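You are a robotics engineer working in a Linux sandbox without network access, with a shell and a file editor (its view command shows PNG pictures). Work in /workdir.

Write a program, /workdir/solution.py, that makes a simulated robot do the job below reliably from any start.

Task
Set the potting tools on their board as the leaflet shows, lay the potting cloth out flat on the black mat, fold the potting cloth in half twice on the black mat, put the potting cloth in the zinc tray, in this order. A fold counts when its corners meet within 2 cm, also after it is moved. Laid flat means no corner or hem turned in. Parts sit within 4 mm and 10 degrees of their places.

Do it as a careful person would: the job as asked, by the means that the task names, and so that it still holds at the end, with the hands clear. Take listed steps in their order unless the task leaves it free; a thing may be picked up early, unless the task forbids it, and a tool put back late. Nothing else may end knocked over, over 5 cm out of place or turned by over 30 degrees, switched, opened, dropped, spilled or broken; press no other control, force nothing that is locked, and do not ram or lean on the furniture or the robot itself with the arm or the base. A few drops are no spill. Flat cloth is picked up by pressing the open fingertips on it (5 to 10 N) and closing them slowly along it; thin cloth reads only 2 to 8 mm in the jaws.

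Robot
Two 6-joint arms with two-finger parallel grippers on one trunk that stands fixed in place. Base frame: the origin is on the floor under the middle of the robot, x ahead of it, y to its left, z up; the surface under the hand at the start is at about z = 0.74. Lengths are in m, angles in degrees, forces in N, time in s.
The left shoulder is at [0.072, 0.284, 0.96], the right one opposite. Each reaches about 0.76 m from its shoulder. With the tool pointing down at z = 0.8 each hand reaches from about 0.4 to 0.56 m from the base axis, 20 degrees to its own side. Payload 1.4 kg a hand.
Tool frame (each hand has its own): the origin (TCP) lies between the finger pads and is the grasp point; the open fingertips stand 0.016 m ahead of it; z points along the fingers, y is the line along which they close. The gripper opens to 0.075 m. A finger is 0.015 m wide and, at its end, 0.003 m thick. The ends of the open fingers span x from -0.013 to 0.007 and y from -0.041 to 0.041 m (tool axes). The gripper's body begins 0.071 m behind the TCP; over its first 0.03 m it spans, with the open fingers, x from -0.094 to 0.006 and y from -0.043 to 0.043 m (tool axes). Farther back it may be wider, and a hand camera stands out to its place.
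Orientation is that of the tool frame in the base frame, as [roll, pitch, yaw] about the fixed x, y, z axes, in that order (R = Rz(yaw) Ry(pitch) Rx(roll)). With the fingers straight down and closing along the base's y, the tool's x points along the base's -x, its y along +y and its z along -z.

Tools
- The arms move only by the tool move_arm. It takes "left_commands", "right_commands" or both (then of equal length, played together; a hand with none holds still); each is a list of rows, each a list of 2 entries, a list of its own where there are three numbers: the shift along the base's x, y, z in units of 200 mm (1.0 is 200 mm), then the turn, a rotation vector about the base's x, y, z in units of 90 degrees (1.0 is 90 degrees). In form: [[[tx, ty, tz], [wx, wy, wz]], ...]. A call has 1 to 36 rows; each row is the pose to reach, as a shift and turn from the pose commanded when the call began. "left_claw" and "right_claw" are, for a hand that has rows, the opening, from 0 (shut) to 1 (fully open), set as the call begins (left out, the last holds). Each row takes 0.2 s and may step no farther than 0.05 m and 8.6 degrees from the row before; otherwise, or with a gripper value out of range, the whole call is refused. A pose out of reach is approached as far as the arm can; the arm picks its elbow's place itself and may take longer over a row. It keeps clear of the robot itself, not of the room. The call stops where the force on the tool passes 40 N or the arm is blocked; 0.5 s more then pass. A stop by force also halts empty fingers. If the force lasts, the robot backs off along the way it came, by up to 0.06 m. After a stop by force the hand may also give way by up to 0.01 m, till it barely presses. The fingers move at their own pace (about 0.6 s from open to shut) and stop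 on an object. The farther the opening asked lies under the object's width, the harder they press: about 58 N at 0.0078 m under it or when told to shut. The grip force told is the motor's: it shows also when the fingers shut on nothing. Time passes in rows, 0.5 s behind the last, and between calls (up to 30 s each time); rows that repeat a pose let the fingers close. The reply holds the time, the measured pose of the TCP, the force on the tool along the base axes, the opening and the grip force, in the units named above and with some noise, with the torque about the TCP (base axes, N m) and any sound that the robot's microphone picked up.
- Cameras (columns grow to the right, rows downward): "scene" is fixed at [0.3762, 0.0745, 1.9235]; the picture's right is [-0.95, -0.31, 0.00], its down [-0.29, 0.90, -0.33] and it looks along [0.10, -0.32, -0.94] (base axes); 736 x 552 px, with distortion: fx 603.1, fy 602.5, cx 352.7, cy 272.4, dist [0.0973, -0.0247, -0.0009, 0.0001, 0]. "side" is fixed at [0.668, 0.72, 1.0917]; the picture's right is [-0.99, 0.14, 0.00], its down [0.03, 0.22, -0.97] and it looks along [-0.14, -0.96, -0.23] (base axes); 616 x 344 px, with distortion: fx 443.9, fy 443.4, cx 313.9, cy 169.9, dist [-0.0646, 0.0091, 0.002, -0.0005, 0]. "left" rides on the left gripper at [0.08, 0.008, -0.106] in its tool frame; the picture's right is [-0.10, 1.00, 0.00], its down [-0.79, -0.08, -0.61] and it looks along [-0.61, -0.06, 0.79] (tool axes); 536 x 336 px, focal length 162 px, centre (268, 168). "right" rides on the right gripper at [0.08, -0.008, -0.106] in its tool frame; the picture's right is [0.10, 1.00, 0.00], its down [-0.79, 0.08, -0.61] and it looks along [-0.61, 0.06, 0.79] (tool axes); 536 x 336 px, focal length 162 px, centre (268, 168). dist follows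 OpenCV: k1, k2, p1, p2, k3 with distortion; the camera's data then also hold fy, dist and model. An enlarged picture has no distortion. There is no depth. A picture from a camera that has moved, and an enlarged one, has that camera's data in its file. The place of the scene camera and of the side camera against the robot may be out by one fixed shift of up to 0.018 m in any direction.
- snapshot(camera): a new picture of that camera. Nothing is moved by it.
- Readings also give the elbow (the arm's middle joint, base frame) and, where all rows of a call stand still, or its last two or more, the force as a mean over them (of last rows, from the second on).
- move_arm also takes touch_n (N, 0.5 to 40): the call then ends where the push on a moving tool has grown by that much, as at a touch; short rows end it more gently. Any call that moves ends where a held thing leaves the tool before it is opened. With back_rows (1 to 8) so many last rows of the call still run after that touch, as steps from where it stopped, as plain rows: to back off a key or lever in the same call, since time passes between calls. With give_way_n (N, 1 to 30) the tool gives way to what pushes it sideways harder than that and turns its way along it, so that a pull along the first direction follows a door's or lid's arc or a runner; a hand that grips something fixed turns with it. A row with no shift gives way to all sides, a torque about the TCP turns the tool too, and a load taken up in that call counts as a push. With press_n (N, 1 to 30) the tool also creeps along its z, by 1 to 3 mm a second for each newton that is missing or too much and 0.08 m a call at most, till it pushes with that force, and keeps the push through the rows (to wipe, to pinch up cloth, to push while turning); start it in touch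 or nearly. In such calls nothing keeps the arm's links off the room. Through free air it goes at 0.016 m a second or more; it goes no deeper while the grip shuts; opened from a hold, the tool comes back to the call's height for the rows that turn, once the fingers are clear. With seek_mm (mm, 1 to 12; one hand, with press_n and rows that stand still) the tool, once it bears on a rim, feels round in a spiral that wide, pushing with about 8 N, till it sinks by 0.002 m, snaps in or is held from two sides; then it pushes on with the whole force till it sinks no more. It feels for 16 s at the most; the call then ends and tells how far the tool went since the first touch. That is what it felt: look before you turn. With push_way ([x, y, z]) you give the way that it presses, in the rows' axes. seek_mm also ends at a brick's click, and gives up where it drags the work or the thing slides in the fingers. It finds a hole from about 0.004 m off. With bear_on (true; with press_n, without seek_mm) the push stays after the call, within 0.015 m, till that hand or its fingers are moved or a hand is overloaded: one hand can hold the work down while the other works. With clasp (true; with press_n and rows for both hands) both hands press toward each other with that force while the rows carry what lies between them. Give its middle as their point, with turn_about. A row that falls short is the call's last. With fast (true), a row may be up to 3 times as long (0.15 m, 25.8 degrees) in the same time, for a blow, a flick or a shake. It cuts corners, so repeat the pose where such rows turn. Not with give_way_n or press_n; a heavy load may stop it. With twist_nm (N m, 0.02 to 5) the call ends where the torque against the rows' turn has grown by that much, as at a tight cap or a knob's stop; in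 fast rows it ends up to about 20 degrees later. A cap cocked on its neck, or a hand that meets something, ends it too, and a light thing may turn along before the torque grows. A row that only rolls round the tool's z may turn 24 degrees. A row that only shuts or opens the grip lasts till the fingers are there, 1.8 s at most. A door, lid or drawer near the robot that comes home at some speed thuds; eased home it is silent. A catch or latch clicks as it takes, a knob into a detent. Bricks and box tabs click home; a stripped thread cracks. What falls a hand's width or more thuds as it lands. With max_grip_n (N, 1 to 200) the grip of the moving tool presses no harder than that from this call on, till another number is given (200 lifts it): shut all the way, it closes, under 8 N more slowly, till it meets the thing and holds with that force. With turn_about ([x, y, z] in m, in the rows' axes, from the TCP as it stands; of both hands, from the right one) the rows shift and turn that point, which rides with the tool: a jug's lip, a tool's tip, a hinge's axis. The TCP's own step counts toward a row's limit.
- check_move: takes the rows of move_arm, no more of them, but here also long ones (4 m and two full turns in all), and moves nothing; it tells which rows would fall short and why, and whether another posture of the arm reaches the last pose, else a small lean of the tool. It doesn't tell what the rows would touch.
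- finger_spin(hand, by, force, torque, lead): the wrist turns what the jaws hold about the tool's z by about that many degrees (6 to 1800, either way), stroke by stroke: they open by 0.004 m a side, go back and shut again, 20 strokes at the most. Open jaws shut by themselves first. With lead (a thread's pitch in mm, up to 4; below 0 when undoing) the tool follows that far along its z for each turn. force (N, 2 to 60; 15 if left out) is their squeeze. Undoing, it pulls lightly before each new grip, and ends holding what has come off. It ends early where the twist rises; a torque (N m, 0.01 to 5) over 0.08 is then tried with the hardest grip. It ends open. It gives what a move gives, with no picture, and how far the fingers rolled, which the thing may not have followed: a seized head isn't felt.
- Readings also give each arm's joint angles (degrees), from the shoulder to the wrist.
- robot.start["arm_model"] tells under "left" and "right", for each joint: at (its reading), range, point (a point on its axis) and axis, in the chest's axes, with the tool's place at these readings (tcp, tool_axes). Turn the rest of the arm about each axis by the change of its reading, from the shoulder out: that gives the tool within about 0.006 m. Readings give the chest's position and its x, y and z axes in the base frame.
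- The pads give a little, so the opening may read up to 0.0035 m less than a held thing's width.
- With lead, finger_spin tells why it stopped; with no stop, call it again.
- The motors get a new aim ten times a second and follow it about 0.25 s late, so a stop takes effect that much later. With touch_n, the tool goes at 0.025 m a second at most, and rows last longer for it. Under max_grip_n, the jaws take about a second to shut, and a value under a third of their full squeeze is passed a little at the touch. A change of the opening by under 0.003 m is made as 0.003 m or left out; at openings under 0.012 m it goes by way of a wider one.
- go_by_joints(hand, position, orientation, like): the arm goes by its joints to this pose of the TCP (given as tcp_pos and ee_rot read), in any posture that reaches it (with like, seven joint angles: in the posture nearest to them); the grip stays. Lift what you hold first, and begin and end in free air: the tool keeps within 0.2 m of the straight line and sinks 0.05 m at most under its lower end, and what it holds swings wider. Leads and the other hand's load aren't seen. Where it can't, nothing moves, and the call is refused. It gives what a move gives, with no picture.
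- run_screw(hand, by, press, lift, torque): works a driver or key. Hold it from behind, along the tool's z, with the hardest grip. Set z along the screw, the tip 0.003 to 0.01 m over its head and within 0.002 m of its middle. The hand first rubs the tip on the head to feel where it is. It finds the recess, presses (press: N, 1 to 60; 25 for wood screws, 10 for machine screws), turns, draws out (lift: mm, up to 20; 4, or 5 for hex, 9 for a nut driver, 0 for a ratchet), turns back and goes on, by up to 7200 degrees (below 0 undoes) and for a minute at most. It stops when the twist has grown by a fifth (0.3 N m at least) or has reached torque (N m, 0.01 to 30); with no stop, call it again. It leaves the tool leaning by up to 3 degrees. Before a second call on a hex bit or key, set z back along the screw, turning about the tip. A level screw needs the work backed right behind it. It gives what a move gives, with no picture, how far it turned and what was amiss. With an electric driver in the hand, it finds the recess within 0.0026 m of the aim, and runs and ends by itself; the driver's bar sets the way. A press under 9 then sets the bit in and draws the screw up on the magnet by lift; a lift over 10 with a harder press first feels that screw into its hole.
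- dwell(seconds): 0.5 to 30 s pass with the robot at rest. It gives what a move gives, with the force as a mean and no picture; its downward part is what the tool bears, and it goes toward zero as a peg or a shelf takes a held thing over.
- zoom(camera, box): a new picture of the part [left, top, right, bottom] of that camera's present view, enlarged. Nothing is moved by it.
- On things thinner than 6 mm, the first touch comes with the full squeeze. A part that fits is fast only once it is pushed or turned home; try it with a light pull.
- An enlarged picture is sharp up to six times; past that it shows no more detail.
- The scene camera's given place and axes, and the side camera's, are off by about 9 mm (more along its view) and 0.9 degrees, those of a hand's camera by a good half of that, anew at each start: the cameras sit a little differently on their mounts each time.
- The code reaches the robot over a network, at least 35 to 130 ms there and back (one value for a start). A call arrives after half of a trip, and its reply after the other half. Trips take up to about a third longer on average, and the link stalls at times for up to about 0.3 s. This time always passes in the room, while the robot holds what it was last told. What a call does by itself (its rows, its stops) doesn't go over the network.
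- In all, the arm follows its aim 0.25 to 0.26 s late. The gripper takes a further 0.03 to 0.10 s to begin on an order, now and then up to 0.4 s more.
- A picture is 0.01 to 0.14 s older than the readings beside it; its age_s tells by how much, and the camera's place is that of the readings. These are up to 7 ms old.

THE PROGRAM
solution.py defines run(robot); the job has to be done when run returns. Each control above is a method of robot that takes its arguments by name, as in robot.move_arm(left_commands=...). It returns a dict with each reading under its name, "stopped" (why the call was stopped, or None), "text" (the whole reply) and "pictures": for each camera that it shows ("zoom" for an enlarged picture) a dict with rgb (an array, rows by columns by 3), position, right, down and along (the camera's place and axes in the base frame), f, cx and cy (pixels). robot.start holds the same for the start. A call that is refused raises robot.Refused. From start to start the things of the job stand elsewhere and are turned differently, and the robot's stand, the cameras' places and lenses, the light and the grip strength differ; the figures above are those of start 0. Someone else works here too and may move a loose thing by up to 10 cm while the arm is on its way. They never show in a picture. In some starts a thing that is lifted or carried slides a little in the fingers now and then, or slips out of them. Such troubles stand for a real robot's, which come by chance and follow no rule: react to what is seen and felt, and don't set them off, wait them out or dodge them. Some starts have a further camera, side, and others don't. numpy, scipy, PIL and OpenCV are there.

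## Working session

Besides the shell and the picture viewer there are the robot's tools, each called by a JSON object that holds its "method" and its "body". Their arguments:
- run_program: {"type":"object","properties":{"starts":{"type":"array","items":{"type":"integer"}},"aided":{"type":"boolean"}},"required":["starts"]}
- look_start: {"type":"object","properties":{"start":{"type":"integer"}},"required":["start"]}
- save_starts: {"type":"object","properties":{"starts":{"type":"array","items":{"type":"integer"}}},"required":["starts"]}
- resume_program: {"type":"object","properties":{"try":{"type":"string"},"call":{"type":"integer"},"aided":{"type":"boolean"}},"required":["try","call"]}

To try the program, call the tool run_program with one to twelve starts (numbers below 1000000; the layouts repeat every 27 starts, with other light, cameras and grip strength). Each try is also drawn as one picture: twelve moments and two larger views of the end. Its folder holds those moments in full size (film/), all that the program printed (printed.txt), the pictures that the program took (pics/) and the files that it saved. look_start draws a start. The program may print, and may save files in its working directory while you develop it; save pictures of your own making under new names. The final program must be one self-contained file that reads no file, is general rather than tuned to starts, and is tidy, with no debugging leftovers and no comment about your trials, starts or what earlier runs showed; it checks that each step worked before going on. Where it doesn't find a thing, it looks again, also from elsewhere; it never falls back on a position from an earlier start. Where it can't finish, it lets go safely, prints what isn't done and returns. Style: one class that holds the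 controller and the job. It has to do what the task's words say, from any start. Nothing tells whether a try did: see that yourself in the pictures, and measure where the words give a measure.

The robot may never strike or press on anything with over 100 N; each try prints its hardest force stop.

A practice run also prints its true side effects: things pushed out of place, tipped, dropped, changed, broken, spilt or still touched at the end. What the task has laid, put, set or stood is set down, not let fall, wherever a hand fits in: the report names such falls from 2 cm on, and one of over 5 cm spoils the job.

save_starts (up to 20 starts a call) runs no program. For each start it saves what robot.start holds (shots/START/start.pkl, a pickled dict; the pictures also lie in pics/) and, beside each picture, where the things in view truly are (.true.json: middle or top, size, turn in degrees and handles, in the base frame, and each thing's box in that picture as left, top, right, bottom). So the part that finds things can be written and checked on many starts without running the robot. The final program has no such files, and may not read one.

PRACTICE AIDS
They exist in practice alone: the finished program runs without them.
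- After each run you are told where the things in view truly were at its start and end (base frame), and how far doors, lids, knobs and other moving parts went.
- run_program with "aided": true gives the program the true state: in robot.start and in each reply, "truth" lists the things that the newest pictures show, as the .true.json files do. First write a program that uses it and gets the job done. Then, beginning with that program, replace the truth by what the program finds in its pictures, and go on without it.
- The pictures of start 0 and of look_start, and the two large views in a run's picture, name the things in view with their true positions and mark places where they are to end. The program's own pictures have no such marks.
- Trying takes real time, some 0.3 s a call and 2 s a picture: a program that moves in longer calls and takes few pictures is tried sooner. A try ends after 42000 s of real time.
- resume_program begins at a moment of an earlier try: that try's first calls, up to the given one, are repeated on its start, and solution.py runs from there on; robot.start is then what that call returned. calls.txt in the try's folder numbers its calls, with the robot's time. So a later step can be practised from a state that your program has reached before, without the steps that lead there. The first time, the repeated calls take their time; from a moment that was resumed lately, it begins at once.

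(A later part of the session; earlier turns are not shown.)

```bash
cd /workdir && cat exp/devhead.py exp/clib.py exp/plib.py exp/p1.py exp/qlib.py exp/q4.py vl.py t70.py mk.sh
```

```text
import pickle, time, glob, os
from PIL import Image
np.set_printoptions(precision=3, suppress=True, linewidth=200)
LOG = open('dev.txt', 'w')
def log(*a):
    print(*a, file=LOG); LOG.flush()
def slim(cam):
    return {k: v for k, v in vars(cam).items() if k not in ('image', 'tones', 'maps')}
def things(r):
    return {t['name']: t for t in r['truth']}
class Counted:
    def __init__(s, robot):
        s._r = robot; s.start = robot.start; s.Refused = robot.Refused; s.n = 0; s.real = {}; s.truth = {t['name']: t for t in robot.start.get('truth', [])}
    def __getattr__(s, k):
        f = getattr(s._r, k)
        def g(**a):
            s.n += 1
            t0 = time.time(); r = f(**a); key = k + ('P' if 'press_n' in a else ''); s.real[key] = s.real.get(key, 0) + time.time() - t0
            if r.get('truth'): s.truth.update({t['name']: t for t in r['truth']})
            if r.get('stopped'): log('   [stop]', s.n, r['stopped'][:70])
            if 'short' in r.get('text',''): i=r['text'].index('short');log('   [short]',s.n,r['text'][max(0,i-80):i+120].replace('\n',' '))
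            return r
        return g
def ck_key(r): return 'ck_%.1f_%.3f_%.3f' % (r['clock'], r['left_tcp_pos'][0], r['right_tcp_pos'][1])
def checkpoint(j, name=''):
    j.reading = j.robot.dwell(seconds=0.5)
    d = {k: v for k, v in vars(j).items() if k not in ('robot', 'reading', 'sightings')}
    d['_n'] = j.robot.n; d['_pos'] = (j.reading['clock'], j.reading['left_tcp_pos'], j.reading['right_tcp_pos'])
    pickle.dump(d, open('ck_%d.pkl' % j.robot.n, 'wb')); log('CHECKPOINT', name, 'call', j.robot.n, 'clock', j.reading['clock'])
def restore(robot):
    r = robot.start; best = None
    for f in sorted(glob.glob('/workdir/runs/*/ck_*.pkl'))[::-1][:400]:
        d = pickle.load(open(f, 'rb')); c, l, rr = d['_pos']
        e = abs(c - r['clock']) * .01 + norm(np.subtract(l, r['left_tcp_pos'])) + norm(np.subtract(rr, r['right_tcp_pos']))
        if best is None or e < best[0]: best = (e, d, f)
        if e < 3e-4: break
    log('restored', best[2], best[0])
    j = PottingJob.__new__(PottingJob); vars(j).update(best[1]); j.robot = Counted(robot); j.robot.n = j._n; j.reading = r
    j.aim_lost=dict.fromkeys(HANDS,True);vars(j).setdefault('rolls',{});vars(j).setdefault('handled',set())
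    if j.band['left'].ndim==1: j.band={h:np.tile(FRICTION_BAND,(2,1)) for h in HANDS}
    return j
def ortho_view(cam, T, half, res):
    xs = np.arange(-half, half, res) + res / 2
    X, Y = np.meshgrid(xs, xs[::-1]); return sample(cam.rgb, project(cam, apply(T, np.stack([X, Y, 0 * X], -1))))
def box_round(cam, P, margin=8):
    u = project(cam, P); lo = u.min(0) - margin; hi = u.max(0) + margin; h, w = cam.rgb.shape[:2]
    return [max(0, lo[0]), max(0, lo[1]), min(w, hi[0]), min(h, hi[1])]
FRAMES = []
def frame(im, label=''):
    im = np.ascontiguousarray(im); cv2.putText(im, str(label), (4, 16), 0, .55, (255, 255, 0), 1)
    Image.fromarray(im).save('f_%03d.png' % len(FRAMES)); FRAMES.append(label)
def draw_view(v,truth=None):
    im=np.ascontiguousarray(v.rgb[::-1]);H=im.shape[0]
    def px(p): q=(np.asarray(p)[:2]-v.origin)/PLAN_STEP;return int(q[0]),int(H-1-q[1])
    for c in v.corners:
        col=(0,255,0) if c.own>.5 else (255,128,0) if c.own>.1 else (0,128,255)
        for s in c.sides: cv2.line(im,px(c.tip),px(c.tip+.02*s),col,1)
    if truth is not None:
        for k,p in enumerate(truth): cv2.putText(im,str(k),px(p),0,.5,(0,255,255))
    for p in getattr(v,'marks',[]): cv2.circle(im,px(p),3,(255,0,255),-1)
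    return im[60:-60,60:-60]
def true_corners(j): return np.array(j.robot.truth['potting cloth']['own_corners'])
def top(j,label=''):
    if not hasattr(j,'backdrop'): j.backdrop=None
    v=j.look_at_cloth();t=j.robot.truth['potting cloth'];C=true_corners(j)
    frame(draw_view(v,C),'%s %.2f %.2f'%(label,t['lies_open'],v.share))
    log(label,'corners',np.round(C*1e3).astype(int).tolist(),t['lies_open'],t['top_z'],'t %.0f'%j.reading['clock'],'n',j.robot.n)
    return v,C
def side(j,label='',name='side',box=None):
    frame(j.picture(name,box).rgb,label)
    log(label,'corners',np.round(true_corners(j)*1e3).astype(int).tolist(),'tips',j.tip('left'),j.tip('right'),j.gap('left'),j.gap('right'))
def side_zoom(j,label,p,half=.08):
    c=camera_of(j.robot.snapshot(camera='side')['pictures']['side']);side(j,label,'side',box_round(c,box_corners(p,half),0))
def hem_pinch(j,h,tip,u,n,gap=.035,inset=.006,end=.009):
    for k in range(3):
        p=tip+u*(gap/2+end)+n*(inset+.003*k)
        T,c=j.pinch_pose(h,p,heading(u),gap,.1);ok=j.pinch(h,T,gap)
        log(h,'pinch cost %.1f'%c,'lean',round(np.degrees(np.arccos(-T[2,2]))),ok,j.gap(h),(j.pressed-apply(T,FINGERTIP))*1e3,(j.shut-apply(T,FINGERTIP))*1e3,(j.tip(h)-j.shut)*1e3)
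        frame(j.picture(h,[188,90,348,190]).rgb,'lift')
        if ok: return True
        j.work_jaws([h],gap)
def dev_hang(j):
    j.robot.snapshot(camera='left');log('   hang',np.round(true_corners(j)*1e3).astype(int).tolist(),j.tip('left'),j.tip('right'))
def dev_end(j): pass
def tray_things(j):
    T=j.robot.truth;d={}
    for n,t in T.items():
        if 'size' in t and any(k in n for k in ('bottle','blower','tub','spool')): d[n]=[solid(pose(p=t['centre']),(0,0,t['size'][2]/2),t['size'][0]/2)]
        elif 'mini' in n: d[n]=[solid(flat_pose(*t['centre'],math.radians(t['yaw'])),np.array(t['size'])/2)]
    return d
def keep_view(j,v,k):
    pickle.dump(dict(origin=v.origin,tones=v.tones.astype(np.float16),unk=v.unk,rgb=v.rgb,truth=j.robot.truth['potting cloth']),open('v_%s.pkl'%k,'wb'))
def times(j): log('real',{k:round(v) for k,v in j.robot.real.items()},'cpu %.0f'%time.process_time())
def near_view(j,p,label,half=.07):
    v=j.look_at_cloth('scene',np.asarray(p)[:2],half);frame(cv2.resize(v.rgb[::-1],None,fx=2,fy=2),label);return v
def nearest_hand(j,p,along,gap):
    o={h:j.pinch_pose(h,p[:2],along,gap) for h in HANDS};h=min(o,key=lambda h:o[h][1]+norm(p[:2]-SHOULDER[h][:2]));return h,o[h][0],o[h][1]
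def misfit(j):
    C=true_corners(j);d={(a,b):round(norm(C[a]-C[b])*1e3) for a,b in itertools.combinations(range(4),2)};return {k:v for k,v in d.items() if v<90}
def sidepic(j,label,p,half=.2):
    if 'side' in j.gains:
        c=camera_of(j.robot.snapshot(camera='side')['pictures']['side']);frame(cv2.resize(j.picture('side',box_round(c,box_corners(p,half),0)).rgb,None,fx=.8,fy=.8),label)
def crease_fold(j,pts,along,L,ends,way,gap=.035,drag=.04,swing=0):
    axes={}
    for h,p in pts.items():
        T,c=j.pinch_pose(h,p,along,gap,.05);log(h,'cost',c);j.travel(h,shifted(T,.06*UP),gap,still=0)
        ok=j.pinch(h,T,gap);axes[h]=T[:3,:3]
        if not ok: return
    j.carry({h:[np.r_[p,MAT_Z+L+.035]] for h,p in pts.items()},free=False)
    mid=np.r_[np.mean(list(pts.values()),0),MAT_Z+L/2];sidepic(j,'hang',mid);dev_hang(j)
    R=turn([0,0,swing])
    log('lay',j.carry({h:j.lay_route(ends[h],way,L,drag) for h in pts},{h:[R@axes[h]]*5 for h in pts},free=False));sidepic(j,'laid',mid);dev_hang(j)
    j.let_go(list(pts),gap);j.park();v,C=top(j,'fold');log(misfit(j));sidepic(j,'free',mid)
    return v,C
import traceback
VIEWS=[]
def tcloth(j): return j.robot.truth.get('potting cloth') if hasattr(j.robot,'truth') else None
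def keepv(j,v,tag,**more):
    k='%03d_%s'%(len(VIEWS),tag);VIEWS.append(k)
    pickle.dump(dict(origin=v.origin,tones=v.tones.astype(np.float16),unk=np.packbits(v.unk),rgb=cv2.imencode('.png',v.rgb)[1],truth=tcloth(j),mat=j.mat,tmat=getattr(j.robot,'truth',{}).get('black mat'),scene=j.scene_pose,**more),open('v_%s.pkl'%k,'wb'));return k
def tshort(j):
    t=tcloth(j)
    if not t: return ''
    C=np.array(t['own_corners']);return 'open %.2f tshort %s z %s'%(t['lies_open'],np.round(376-np.linalg.norm(C-np.roll(C,1,0),axis=1)*1e3).astype(int).tolist(),np.round(C[:,2]*1e3-742).astype(int).tolist())
def dev_smooth(j,v,s,astray):
    log('SMOOTH',keepv(j,v,'smooth'),'share %.3f flaw %.0f astray %.0f'%(v.share,s.flaw*1e3,astray*1e3),*[np.round(x*1e3).astype(int).tolist() for x in (s.missing,s.notches,s.short,s.slack[:2])],tshort(j),'t %.0f'%j.reading['clock'])
def dev_round(j,v,g):
    log('ROUND',keepv(j,v,'round',marks=[x.point for x in (g or {}).values()]),'share %.2f'%v.share,g and {h:'%.1f'%x.corner.own for h,x in g.items()},tshort(j),'t %.0f n %d'%(j.reading['clock'],j.robot.n))
def dev_near(j,near,view,point): keepv(j,near,'near',point=point)
def dev_hang(j): pass
def dev_laid(j):
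    j.robot.snapshot(camera='left');log('   laid',pairs(j))
def pairs(j):
    t=tcloth(j)
    if not t: return ''
    C=np.array(t['own_corners']);return {'%d%d'%(a,b):np.round((C[b]-C[a])*1e3).astype(int).tolist() for a,b in itertools.combinations(range(4),2) if norm(C[a]-C[b])<.12}
def dev_place(j,p): j.flat_truth=true_corners(j).copy();log('   fold: grip %d mid %s way %d %s'%(np.degrees(heading(p.grip.u)),p.middle,np.degrees(heading(p.way)),np.round(p.parts,1)),'tilt',[round(np.degrees(np.arcsin(abs(p.plans[h][-1][2,1])))) for h in HANDS])
def dev_ridge(j,view,place,shifts):
    ref=keepv(j,view,'ref');C0=np.array(j.flat_truth);g=place.grip
    for h in HANDS:
        p=g.middle+SIDE[h]*g.reach*g.u;v=j.look_at_cloth(h,p,.2)
        if v: keepv(j,v,'lift',hand=h,T=j.where(h),ref=ref,point=p,way=place.way,shift=shifts[h],u=g.u)
    log('   hems moved',np.round((true_corners(j)-C0)[:,:2]@place.way*1e3))
def folded_view(j,tag,near=None):
    j.park();j.track_furniture(j.picture('scene'));v=j.look_at_cloth('scene',near);w=j.look_at_cloth('scene',v.middle,.24 if v.share>.35 else .16)
    log('FOLD',keepv(j,w,tag),'share %.3f'%w.share,pairs(j),'top',(tcloth(j) or {}).get('top_z'),'t %.0f n %d'%(j.reading['clock'],j.robot.n));return w
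def offset(j): return j.mat[:2,3]-np.array(j.robot.truth['black mat']['top'][:2]) if 'black mat' in j.robot.truth else np.zeros(2)
def tpose(j,n):
    t=j.robot.truth.get(n);return t and (np.round(np.array(t['centre'][:2])*1e3).tolist(),t['yaw'])
def guarded(f,*a):
    try: return f(*a)
    except Exception: log('CRASH',traceback.format_exc()[-900:])
def dev_strip(j,v,s,flaw,here,best): log('STRIP',keepv(j,v,'strip'),'share %.3f flaw %.0f'%(v.share,flaw*1e3),*[np.round(x*1e3).astype(int).tolist() for x in (s.sides,s.ragged,s.skew)],'facing %d here %.1f/%.1f best %.1f/%.1f swing %d by %s'%(np.degrees(heading(s.facing)),here.cost,here.grip,best.cost,best.grip,np.degrees(best.swing),best.middle-s.middle),pairs(j))
def dev_tray(j,v,m): log('TRAYED',keepv(j,v,'tray'),'share %.3f margin %.0f'%(v.share,m*1e3),pairs(j),'t %.0f n %d'%(j.reading['clock'],j.robot.n))
def dev_packet(j,v,P,swing): log('PACKET',keepv(j,v,'packet'),'share %.3f'%v.share,np.round(P.sides*1e3).astype(int).tolist(),'swing %d'%np.degrees(swing),pairs(j))
def tray_name(j): return 'zinc tray' if 'zinc tray' in j.robot.truth else 'kit tray'
def dev_stage(j,name,arg=None):
    j.stage=(name,arg)
    if name=='items':
        log('ITEMS',[dev_seat(j,it)[5:] for it in KIT],'intr %.3f %.3f'%(j.intrusion(j.board,BOARD_HALF),j.intrusion(j.tray,TRAY_HALF)),j.strayed('board'),j.strayed('tray'))
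    if name in('fold1','fold2'):
        v=folded_view(j,name);sidepic(j,name,np.r_[v.middle,MAT_Z],.13)
    checkpoint(j,name);times(j)
def dev_done(j):
    j.picture('scene');log('END',[dev_seat(j,it)[5:] for it in KIT],j.strayed('board'),j.strayed('tray'),pairs(j));times(j)
def run(robot):
    j=PottingJob(Counted(robot));j.keep=0
    log('UNDONE',guarded(j.perform));guarded(dev_done,j)
class Lay:
    def __init__(s,j,sequel,tilt=0.):
        s.j=j;closed=j.stage[1]
        v,st=j.arrange_strip(closed);p=j.plan_folds(j.crease_grips(v,st.corners,(0,2),STRIP_INSETS),tilt,sequel)[0];g=p.grip;s.p,s.g,s.poses,s.v,s.st=p,g,g.poses,v,st
        dev_place(j,p);s.end=p.middle+p.way*(HALF_SIDE/2-RIDGE)
        C=true_corners(j);lead=[i for i in range(4) if (C[i,:2]-C[:,:2].mean(0))@p.way>0];trail=[i for i in range(4) if i not in lead]
        s.order=sorted(trail,key=lambda i:-C[i,2])+sorted(lead,key=lambda i:C[i,2]);log('order',s.order)
        for h,T in s.poses.items(): j.travel(h,shifted(T,.06*UP),FOLD_GAP,still=2)
        shifts={h:j.cloth_shift(h,v,apply(T,FINGERTIP)[:2]) for h,T in s.poses.items()}
        s.at={h:shifted(T,lift_to(shifts[h],0.)) for h,T in s.poses.items()}
        s.closed='left' if g.u@st.facing>0 else 'right';s.open=OTHER[s.closed];log('open hand',s.open)
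    def hp(s,h,tag): frame(s.j.picture(h,[198,90,338,190]).rgb,tag)
    def rel(s,tag):
        j,p,g=s.j,s.p,s.g
        j.robot.snapshot(camera='left');C=true_corners(j)+np.r_[offset(j),0];m=(j.tip('left')+j.tip('right'))/2
        r=[[int((c-m)[:2]@p.way*1e3),int((c-m)[:2]@g.u*1e3),int((c[2]-.742)*1e3)] for c in C[s.order]]
        log('  ',tag,'s %d z %d'%((m[:2]-s.end)@p.way*1e3,(m[2]-MAT_Z)*1e3),[int(np.degrees(math.atan2(-j.where(h)[:2,2]@p.way,-j.where(h)[2,2]))) for h in HANDS],str(r).replace(', ',' '),'MAX %d'%max([0,*misfit(j).values()]),[round(j.gap(h)*1e3,1) for h in HANDS]);return np.array(r)
    def go(s,route,step=.03):
        j,p,g=s.j,s.p,s.g
        route=[(*r,0,0,0)[:5] for r in route]
        for a,z,t,w,e in route:
            R={h:[np.r_[s.end+a*p.way+(w+SIDE[h]*(g.reach+e))*g.u,MAT_Z+z]] for h in HANDS}
            starts={h:s.acc[h][-1] for h in HANDS} if getattr(s,'acc',None) else {h:j.where(h) for h in HANDS}
            plans,c=j.plan_routes(starts,R,{h:[turn(math.radians(t)*lift_to(across(p.way),0.))@s.poses[h][:3,:3]] for h in HANDS},creased=True)
            if c>=50: s.acc=None;return log('no plan',c,a,z,t)
            s.acc={h:(s.acc[h] if getattr(s,'acc',None) else [])+plans[h] for h in HANDS}
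        j.follow(s.acc,step,free=False);s.acc=None;return True
    def pic(s,tag):
        j=s.j;m=(j.tip('left')+j.tip('right'))/2;sidepic(j,tag,np.r_[m[:2]-.05*s.p.way,MAT_Z+.07],.13)
C=[(-.22,.18),(-.14,.15),(-.105,.129),(-.065,.094),(-.02,.035),(0,.012)]
def run(robot):
    j=restore(robot)
    guarded(body,j);times(j)
def body(j):
    s=Lay(j,lambda way:5*way[0])
    def st(tag): s.rel(tag);s.hp(s.open,tag)
    j.touch_down(s.at,FOLD_GAP,7,.003);st('down')
    for grip in (6,25): j.work_jaws(HANDS,0,max_grip_n=grip,**j.push(HANDS,7));st('grip%d'%grip)
    j.follow({h:[shifted(j.where(h),.012*UP)] for h in HANDS},.015);st('lift')
    if min(map(j.gap,HANDS))<.003: return
    s.go([((s.g.middle-s.end)@s.p.way,.22,0,(s.g.middle-s.end)@s.g.u)])
    for t,dz in ((0,0),(45,0),(90,0),(100,-.02)):
        n='t%d/%d'%(t,dz*1e3)
        if not s.go([(-.1,.21,t),(-.24,.2,t)]): continue
        if s.rel(n+' hang')[:,0].max()>100: return
        s.pic(n)
        s.go([(a,z+dz,t) for a,z in C[:2]]);s.rel(n+' touch')
        s.go([(a,z+dz,min(t,90)) for a,z in C[2:4]]);s.rel(n+' mid');s.pic(n)
        s.go([(a,z,min(t,45)) for a,z in C[4:]]);s.rel(n+' END');s.pic(n)
    j.release_crease(HANDS);v=folded_view(j,'fold2')
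# montage of new-format v_ files: vv.py cols size files...
exec(open('dev.py').read())
import sys,pickle
from PIL import Image
def vload(f):
    d=pickle.load(open(f,'rb'));rgb=cv2.imdecode(d['rgb'],1);n=rgb.shape[0]
    unk=np.unpackbits(d['unk'])[:n*n].reshape(n,n)>0
    V=cloth_view(d['origin'],d['tones'].astype(np.float32),unk,d['origin']+n*PLAN_STEP/2)
    if V is None: V=NS(origin=d['origin'],share=0)
    V.rgb=rgb;V.d=d;V.tones=d['tones'].astype(np.float32);V.off=d['mat'][:2,3]-np.array(d['tmat']['top'][:2]) if d['tmat'] else np.zeros(2)
    V.C=np.array(d['truth']['own_corners']) if d['truth'] else None
    return V
def job(ck):
    d=pickle.load(open(ck,'rb'));j=PottingJob.__new__(PottingJob);vars(j).update(d);j.reading={}
    for h in HANDS:
        T=tool_pose(h,PARKED);j.reading.update({h+'_tcp_pos':T[:3,3].tolist(),h+'_ee_rot':Rotation.from_matrix(T[:3,:3]).as_euler('xyz',degrees=True).tolist(),h+'_finger_gap':.06})
    return j
def log(*a): print(*a)
exec(open('vl.py').read())
import glob,time
def show(V,size,half=.27,marks=(),label=''):
    G=plan_points(V.middle,half);k=size/2/half;im=cv2.resize(plan_sample(V,V.rgb,G)[::-1],(size,size),interpolation=cv2.INTER_AREA);im=np.clip(im*(210/np.percentile(im,98)),0,255).astype(np.uint8)
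    def px(p): q=(p[:2]-G[0,0])*k;return int(q[0]),int(size-q[1])
    S=edge_spots(V)
    for p,a,h,w in zip(S.edge,S.along,S.hem,S.worth): cv2.circle(im,px(p-.008*across(a)),2,(int(255*min(1,2-2*h)),int(255*min(1,2*h)),0),-1)
    for c in V.corners:
        if c.own>.3: cv2.circle(im,px(c.tip),int(10*c.own),(0,255,255),1)
    for n,p in enumerate(V.C): cv2.circle(im,px(p[:2]+V.off),3,(0,80,255),-1)
    for p in marks: cv2.circle(im,px(p),7,(255,255,255),2)
    cv2.putText(im,label,(4,14),0,.45,(255,255,0));return im
def sheet(ims,cols):
    ims=ims+[0*ims[0]]*(-len(ims)%cols);Image.fromarray(np.vstack([np.hstack(ims[i:i+cols]) for i in range(0,len(ims),cols)])).save('tmp/m.png')
if __name__=='__main__':
    fs=[f for s,n in ((21,4),(24,3),(19,7),(10,8),(25,8),(31,4)) for f in sorted(glob.glob('runs/045_start%d/v_*_round.pkl'%s))[1:n]]
    t=time.time();sheet([show(vload(f),330,label=f[14:22]) for f in fs[:24]],6);print(time.time()-t)
#!/bin/bash
cd /workdir; cat src/[a-y]_*.py exp/devhead.py $(for n in "$@"; do echo exp/$n.py; done) > solution.py
```

```bash
cd /workdir && grep -n "tones" src/b_vision.py src/g_arms.py src/a_geom.py | head -20; cat > t71.py <<'E'
exec(open('vl.py').read())
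import glob
for f in sorted(glob.glob('runs/045_start*/v_00[0-6]_round.pkl')):
    V=vload(f);m=V.mask>0;b=V.bright[m];s=cv2.GaussianBlur(V.tones,(0,0),1.)
    G=plan_points(V.d['mat'][:2,3],.2);on=plan_sample(V,V.mask,G)<.1
    print(f[14:22],np.round(np.percentile(b,[.1,.5,1,3,10,50,90]),3),'mat',np.round(np.median(plan_sample(V,V.bright,G)[on]),3))
E
python t71.py | awk 'NR%3==0 || /24.v_001|25.v_006/'
```

```text
src/b_vision.py:40:    cam.tones = np.dstack([logs[..., 0] - logs[..., 1], logs[..., 2] - logs[..., 1], logs[..., 1]])
src/b_vision.py:52:            inside = [np.minimum(cam.tones[..., i] - low, high - cam.tones[..., i]) / s
10/v_002 [3.937 4.097 4.196 4.392 4.67  4.986 5.155] mat 4.413
10/v_005 [4.169 4.387 4.471 4.623 4.849 5.086 5.179] mat 4.393
18/v_001 [4.205 4.34  4.41  4.521 4.723 4.985 5.105] mat 4.278
18/v_004 [3.61  3.857 4.058 4.403 4.696 4.994 5.089] mat 4.257
19/v_001 [4.243 4.436 4.527 4.661 4.893 5.124 5.182] mat 4.443
19/v_004 [4.328 4.486 4.546 4.714 4.95  5.136 5.194] mat 4.411
21/v_000 [4.047 4.231 4.333 4.525 4.746 5.055 5.244] mat 4.486
21/v_003 [4.427 4.549 4.619 4.761 4.976 5.176 5.239] mat 4.457
24/v_001 [2.688 2.859 2.919 3.013 3.282 4.887 5.169] mat 4.422
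24/v_002 [4.41  4.52  4.577 4.731 4.921 5.122 5.191] mat 4.373
25/v_002 [4.162 4.333 4.472 4.74  4.979 5.219 5.357] mat 4.605
25/v_005 [3.537 3.989 4.284 4.737 4.957 5.204 5.33 ] mat 4.63
25/v_006 [2.603 2.678 2.736 2.844 4.751 5.222 5.359] mat 4.588
31/v_000 [4.266 4.335 4.382 4.495 4.696 4.957 5.117] mat 4.443
31/v_003 [4.279 4.417 4.513 4.672 4.856 5.121 5.242] mat 4.435
```

```bash
cd /workdir && cat ed.py && cat > tmp/e1.py <<'E'
exec(open('ed.py').read())
f='src/e_cloth_vision.py'
sub(f,"(smooth[..., 0] < 0.6) & ~unknown","(smooth[..., 0] < 0.6) & (smooth[..., 2] > 3.45) & ~unknown")
sub(f,'''def hem_corners(view):''','''def shared_hem(spots):
    """For each two spots, how long the outline between them is and how surely it is one and the same hem (0 to 1)."""
    first, count = np.arange(len(spots.hem))[:, None], len(spots.hem)
    steps, total = np.maximum((first.T - first) % count, 1), np.cumsum(np.tile(spots.hem, 2))
    straight = np.linalg.norm(spots.edge[:, None] - spots.edge, axis=2) / (SPOT_STEP * steps)
    sure = (np.clip(((total[first + steps] - total[first]) / steps - 0.45) / 0.3, 0, 1) * np.clip((straight - 0.9) / 0.05, 0, 1)
            * np.minimum(spots.hem[:, None], spots.hem))
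    return SPOT_STEP * np.minimum(steps, steps.T), np.maximum(sure, sure.T)


def hem_corners(view):''')
sub(f,"PLAN_STEP = 0.001\n","PLAN_STEP, SPOT_STEP = 0.001, 0.006\n")
f='src/p_cloth.py'
s=open(f).read()
a=s.index("    def choose_grips(");b=s.index("    def lay_from_one_hand(")
s=s[:a]+'''    def edge_grip(self, hand, spots, k):
        """A pinch at one of the spots, closing along the edge."""
        T, effort = self.pinch_pose(hand, spots.points[k], heading(spots.along[k]), PINCH_GAP)
        return NS(point=spots.points[k], inside=across(spots.along[k]), hem=spots.hem[k], pose=T, axes=T[:3, :3], effort=effort)

    def choose_grips(self, view, trailing, rng, noise, both=True):
        """The two spots of the outline that are most worth holding, each with its hand; or else the best spot for one hand."""
        spots = edge_spots(view)
        count = len(spots.hem)
        worth = spots.worth + ndimage.gaussian_filter1d(rng.normal(0, 5 * noise, count), 7, mode="wrap")
        worth += 0 if trailing is None else np.clip(3 * (spots.points - view.middle) @ trailing, -0.25, 0.1)
        left, right = (worth - 0.15 * np.repeat([self.edge_grip(h, spots, (k + 1) % count).effort for k in range(0, count, 3)], 3)[:count]
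                       for h in HANDS)
        span, (run, sure) = spots.points[:, None] - spots.points, shared_hem(spots)
        length = np.linalg.norm(span, axis=2) + 1e-9
        score = (left[:, None] + right + sure * np.interp(run, [0.1, 0.19, 0.235, 0.28], [0.3, 1.5, 1.6, 0]) + 2.5 * np.minimum(length, 0.28)
                 - 8 * np.maximum(0.17 - length, 0) - 0.35 * (1 - span[..., 1] / length) - 50 * ((span[..., 1] < -0.3 * length) | (length < 0.11)))
        for _ in range(25 * both):
            i, k = np.unravel_index(score.argmax(), score.shape)
            if score[i, k] < -1:
                break
            grips = {"left": self.edge_grip("left", spots, i), "right": self.edge_grip("right", spots, k)}
            if max(g.effort for g in grips.values()) < 50 and self.arms_apart({h: grips[h].pose[None] for h in HANDS}, PINCH_GAP).min() > 0.035:
                for grip in grips.values():
                    grip.shared = sure[i, k] > 0.5
                log('   pair score %.2f worth %.2f %.2f sure %.1f run %.3f len %.3f' % (score[i, k], spots.worth[i], spots.worth[k], sure[i, k], run[i, k], length[i, k]), [round(g.effort, 1) for g in grips.values()])  # DEV
                return grips
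            score[np.ix_(length[i] < 0.016, length[k] < 0.016)] = -math.inf
        hand, rated = max(zip(HANDS, (left, right)), key=lambda r: r[1].max())
        grip = self.edge_grip(hand, spots, rated.argmax())
        return {hand: grip} if grip.effort < 50 else None

    def grip_anew(self, hand, grip, camera):
        """The grip at about the same place as a camera shows the cloth now, or None."""
        view = self.look_at_cloth(camera, grip.point, 0.13)
        if view is None:
            return None
        spots = edge_spots(view)
        off = np.linalg.norm(spots.points - grip.point, axis=1)
        k = np.argmax(spots.worth - (off / 0.03) ** 2 + across(spots.along) @ grip.inside)
        again = self.edge_grip(hand, spots, k)
        log('   moved', hand, camera, np.round((again.point - grip.point) * 1e3), 'hem %.1f worth %.1f' % (again.hem, spots.worth[k]))  # DEV
        return NS(**{**vars(grip), **vars(again)}) if off[k] < 0.045 and spots.worth[k] > -1.5 and again.effort < 50 else None

    def take_edge(self, hand, grip):
        """Looks at a spot of the edge once more and pinches it; gives the grip that holds, or None."""
        for attempt in range(3):
            seen = self.grip_anew(hand, grip, "scene")
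            if seen is None:
                self.travel(hand, shifted(grip.pose, 0.1 * UP), PINCH_GAP)
                seen = self.grip_anew(hand, grip, hand)
            if seen is None:
                break
            grip, gap = seen, PINCH_GAP + 0.005 * attempt
            T = shifted(grip.pose, lift_to(0.006 * attempt * grip.inside, 0.0))
            self.travel(hand, shifted(T, 0.07 * UP), gap, still=0)
            dev_pinch(self, hand, T)  # DEV
            if self.pinch({hand: T}, gap):
                return grip
            self.let_go([hand], PINCH_GAP)
        return None

'''+s[b:]
open(f,'w').write(s)
sub(f,"first = self.lay_options(HANDS, 0.28, [(-0.01, 0.185), (0.35, 0.185)], 0.07)[0]","first = self.lay_options(HANDS, 0.22, [(-0.01, 0.185), (0.36, 0.185)], 0.07)[0]")
sub(f,'''        length = float(np.interp(width, [0.15, 0.25, 0.33, 0.40], [0.42, 0.355, 0.35, 0.27]))
        outline = [(-0.012, max(width / 2 + 0.04, 0.15)), (length, np.interp(width, [0.32, 0.38], [0.185, 0.02]))]
''','''        length = CLOTH_SIDE - HEM_INSET if held["left"].shared else float(np.interp(width, [0.25, 0.4], [0.39, 0.3]))
        outline = [(-0.012, max(width / 2 + 0.04, 0.165)), (length, 0.185)]
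''')
sub(f,'''Takes the cloth by two corners, or by one, and lays''','''Takes the cloth by its edge, with both hands or one, and lays''')
sub(f,'''key=lambda h: -grips[h].corner.own):
            grip = self.take_corner(hand, grips[hand])
            if grip is not None:
                held[hand] = grip
                if len(held) == 1:
                    self.carry({hand: [self.tip(hand) + np.r_[0.02 * unit(grip.toward - grip.point), 0]]}, still=0)
''','''key=lambda h: -grips[h].hem):
            grip = self.take_edge(hand, grips[hand])
            if grip is not None:
                held[hand] = grip
                if len(held) < len(grips):
                    self.carry({hand: [self.tip(hand) + lift_to(0.015 * unit(grips[OTHER[hand]].point - grip.point), 0.0)]}, still=0)
''')
f='exp/plib.py'
sub(f,"'%.1f'%x.corner.own","'%.1f'%x.hem")
open(f,'a').write('''def dev_pinch(j,h,T):
    if tcloth(j): log('   corner dist',np.round(np.linalg.norm(true_corners(j)[:,:2]+offset(j)-apply(T,FINGERTIP)[:2],axis=1)*1e3).astype(int).tolist())
''')
E
python tmp/e1.py && cat > t72.py <<'E'
exec(open('t70.py').read().split("if __name__")[0])
ims=[];LOGS=[]
def log(*a): LOGS.append(a)
sel=eval(sys.argv[1])
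for s,ks in sel:
    j=job(sorted(glob.glob('runs/045_start%d/ck_*.pkl'%s),key=lambda f:int(f.split('_')[-1][:-4]))[0]);j.heap=[]
    fs=sorted(glob.glob('runs/045_start%d/v_*_round.pkl'%s))
    for k in ks:
        if k>=len(fs): continue
        V=vload(fs[k]);t=time.time();LOGS.clear();g=j.choose_grips(V,None,np.random.default_rng(0),.03) or {}
        d=[int(np.linalg.norm(V.C[:,:2]+V.off-x.point,axis=1).min()*1e3) for x in g.values()]
        print(s,k,'%.1fs'%(time.time()-t),d,*(LOGS[0] if LOGS else ()));ims.append(show(V,330,marks=[x.point for x in g.values()],label='%d/%d %s'%(s,k,d)))
sheet(ims,6)
E
python t72.py "[(21,range(3)),(24,range(3)),(19,range(4)),(10,range(4)),(25,range(3)),(31,range(3)),(18,range(2)),(29,range(2))]"
```

```text
def sub(f,a,b,n=1):
    s=open('/workdir/'+f).read();assert s.count(a)>=1 and (n==0 or s.count(a)==n),(f,s.count(a),a[:60]);open('/workdir/'+f,'w').write(s.replace(a,b))
def between(f,a,b,new):
    s=open('/workdir/'+f).read();i=s.index(a);k=len(s) if b is None else s.index(b,i);open('/workdir/'+f,'w').write(s[:i]+new+s[k:])
21 0 0.9s [72]
21 1 0.6s [70, 31]    pair score 3.84 worth 1.00 0.89 sure 1.0 run 0.198 len 0.193 [0.0, 0.3]
21 2 0.8s [69, 34]    pair score 3.34 worth 1.00 0.92 sure 1.0 run 0.168 len 0.165 [0.2, 0.6]
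24 0 0.5s [51]
24 1 0.7s [91, 80]    pair score 2.99 worth 1.00 1.00 sure 1.0 run 0.150 len 0.143 [0.0, 0.0]
24 2 0.8s [72, 74]    pair score 4.12 worth 1.00 1.00 sure 1.0 run 0.228 len 0.225 [0.0, 0.0]
19 0 0.8s [20]
19 1 0.7s [71, 100]    pair score 3.71 worth 1.00 1.00 sure 1.0 run 0.180 len 0.177 [0.0, 0.0]
19 2 0.8s [102, 74]    pair score 2.54 worth 1.00 1.00 sure 0.0 run 0.450 len 0.283 [0.0, 0.0]
19 3 0.8s [72, 73]    pair score 3.54 worth 1.00 1.00 sure 1.0 run 0.198 len 0.188 [0.8, 0.0]
10 0 0.8s [74]
10 1 0.6s [71, 146]    pair score 2.45 worth 1.00 1.00 sure 0.0 run 0.402 len 0.255 [0.1, 0.5]
10 2 0.6s [85, 133]    pair score 2.35 worth 1.00 1.00 sure 0.0 run 0.372 len 0.249 [0.2, 0.7]
10 3 0.7s [71, 142]    pair score 2.49 worth 1.00 1.00 sure 0.0 run 0.420 len 0.267 [0.1, 0.3]
25 0 0.7s [56]
25 1 0.7s [71, 47]    pair score 0.45 worth 0.84 -0.58 sure 0.0 run 0.174 len 0.159 [0.0, 0.2]
25 2 0.6s [86, 20]    pair score 2.21 worth 1.00 0.51 sure 0.0 run 0.372 len 0.289 [0.0, 0.0]
31 0 0.3s [74]
31 1 0.6s [55, 83]    pair score 2.22 worth 1.00 1.00 sure 0.0 run 0.390 len 0.194 [0.0, 0.9]
31 2 0.6s [107, 9]    pair score 4.05 worth 1.00 1.00 sure 1.0 run 0.222 len 0.219 [0.0, 0.2]
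18 0 0.7s [34]
18 1 0.6s [93, 73]    pair score 2.75 worth 0.71 1.00 sure 0.7 run 0.168 len 0.152 [0.0, 0.0]
29 0 0.7s [45, 47]    pair score -0.25 worth 0.00 -0.43 sure 0.0 run 0.204 len 0.167 [0.0, 0.8]
29 1 1.0s [66, 70]    pair score 4.02 worth 1.00 1.00 sure 1.0 run 0.222 len 0.222 [0.0, 0.6]
```

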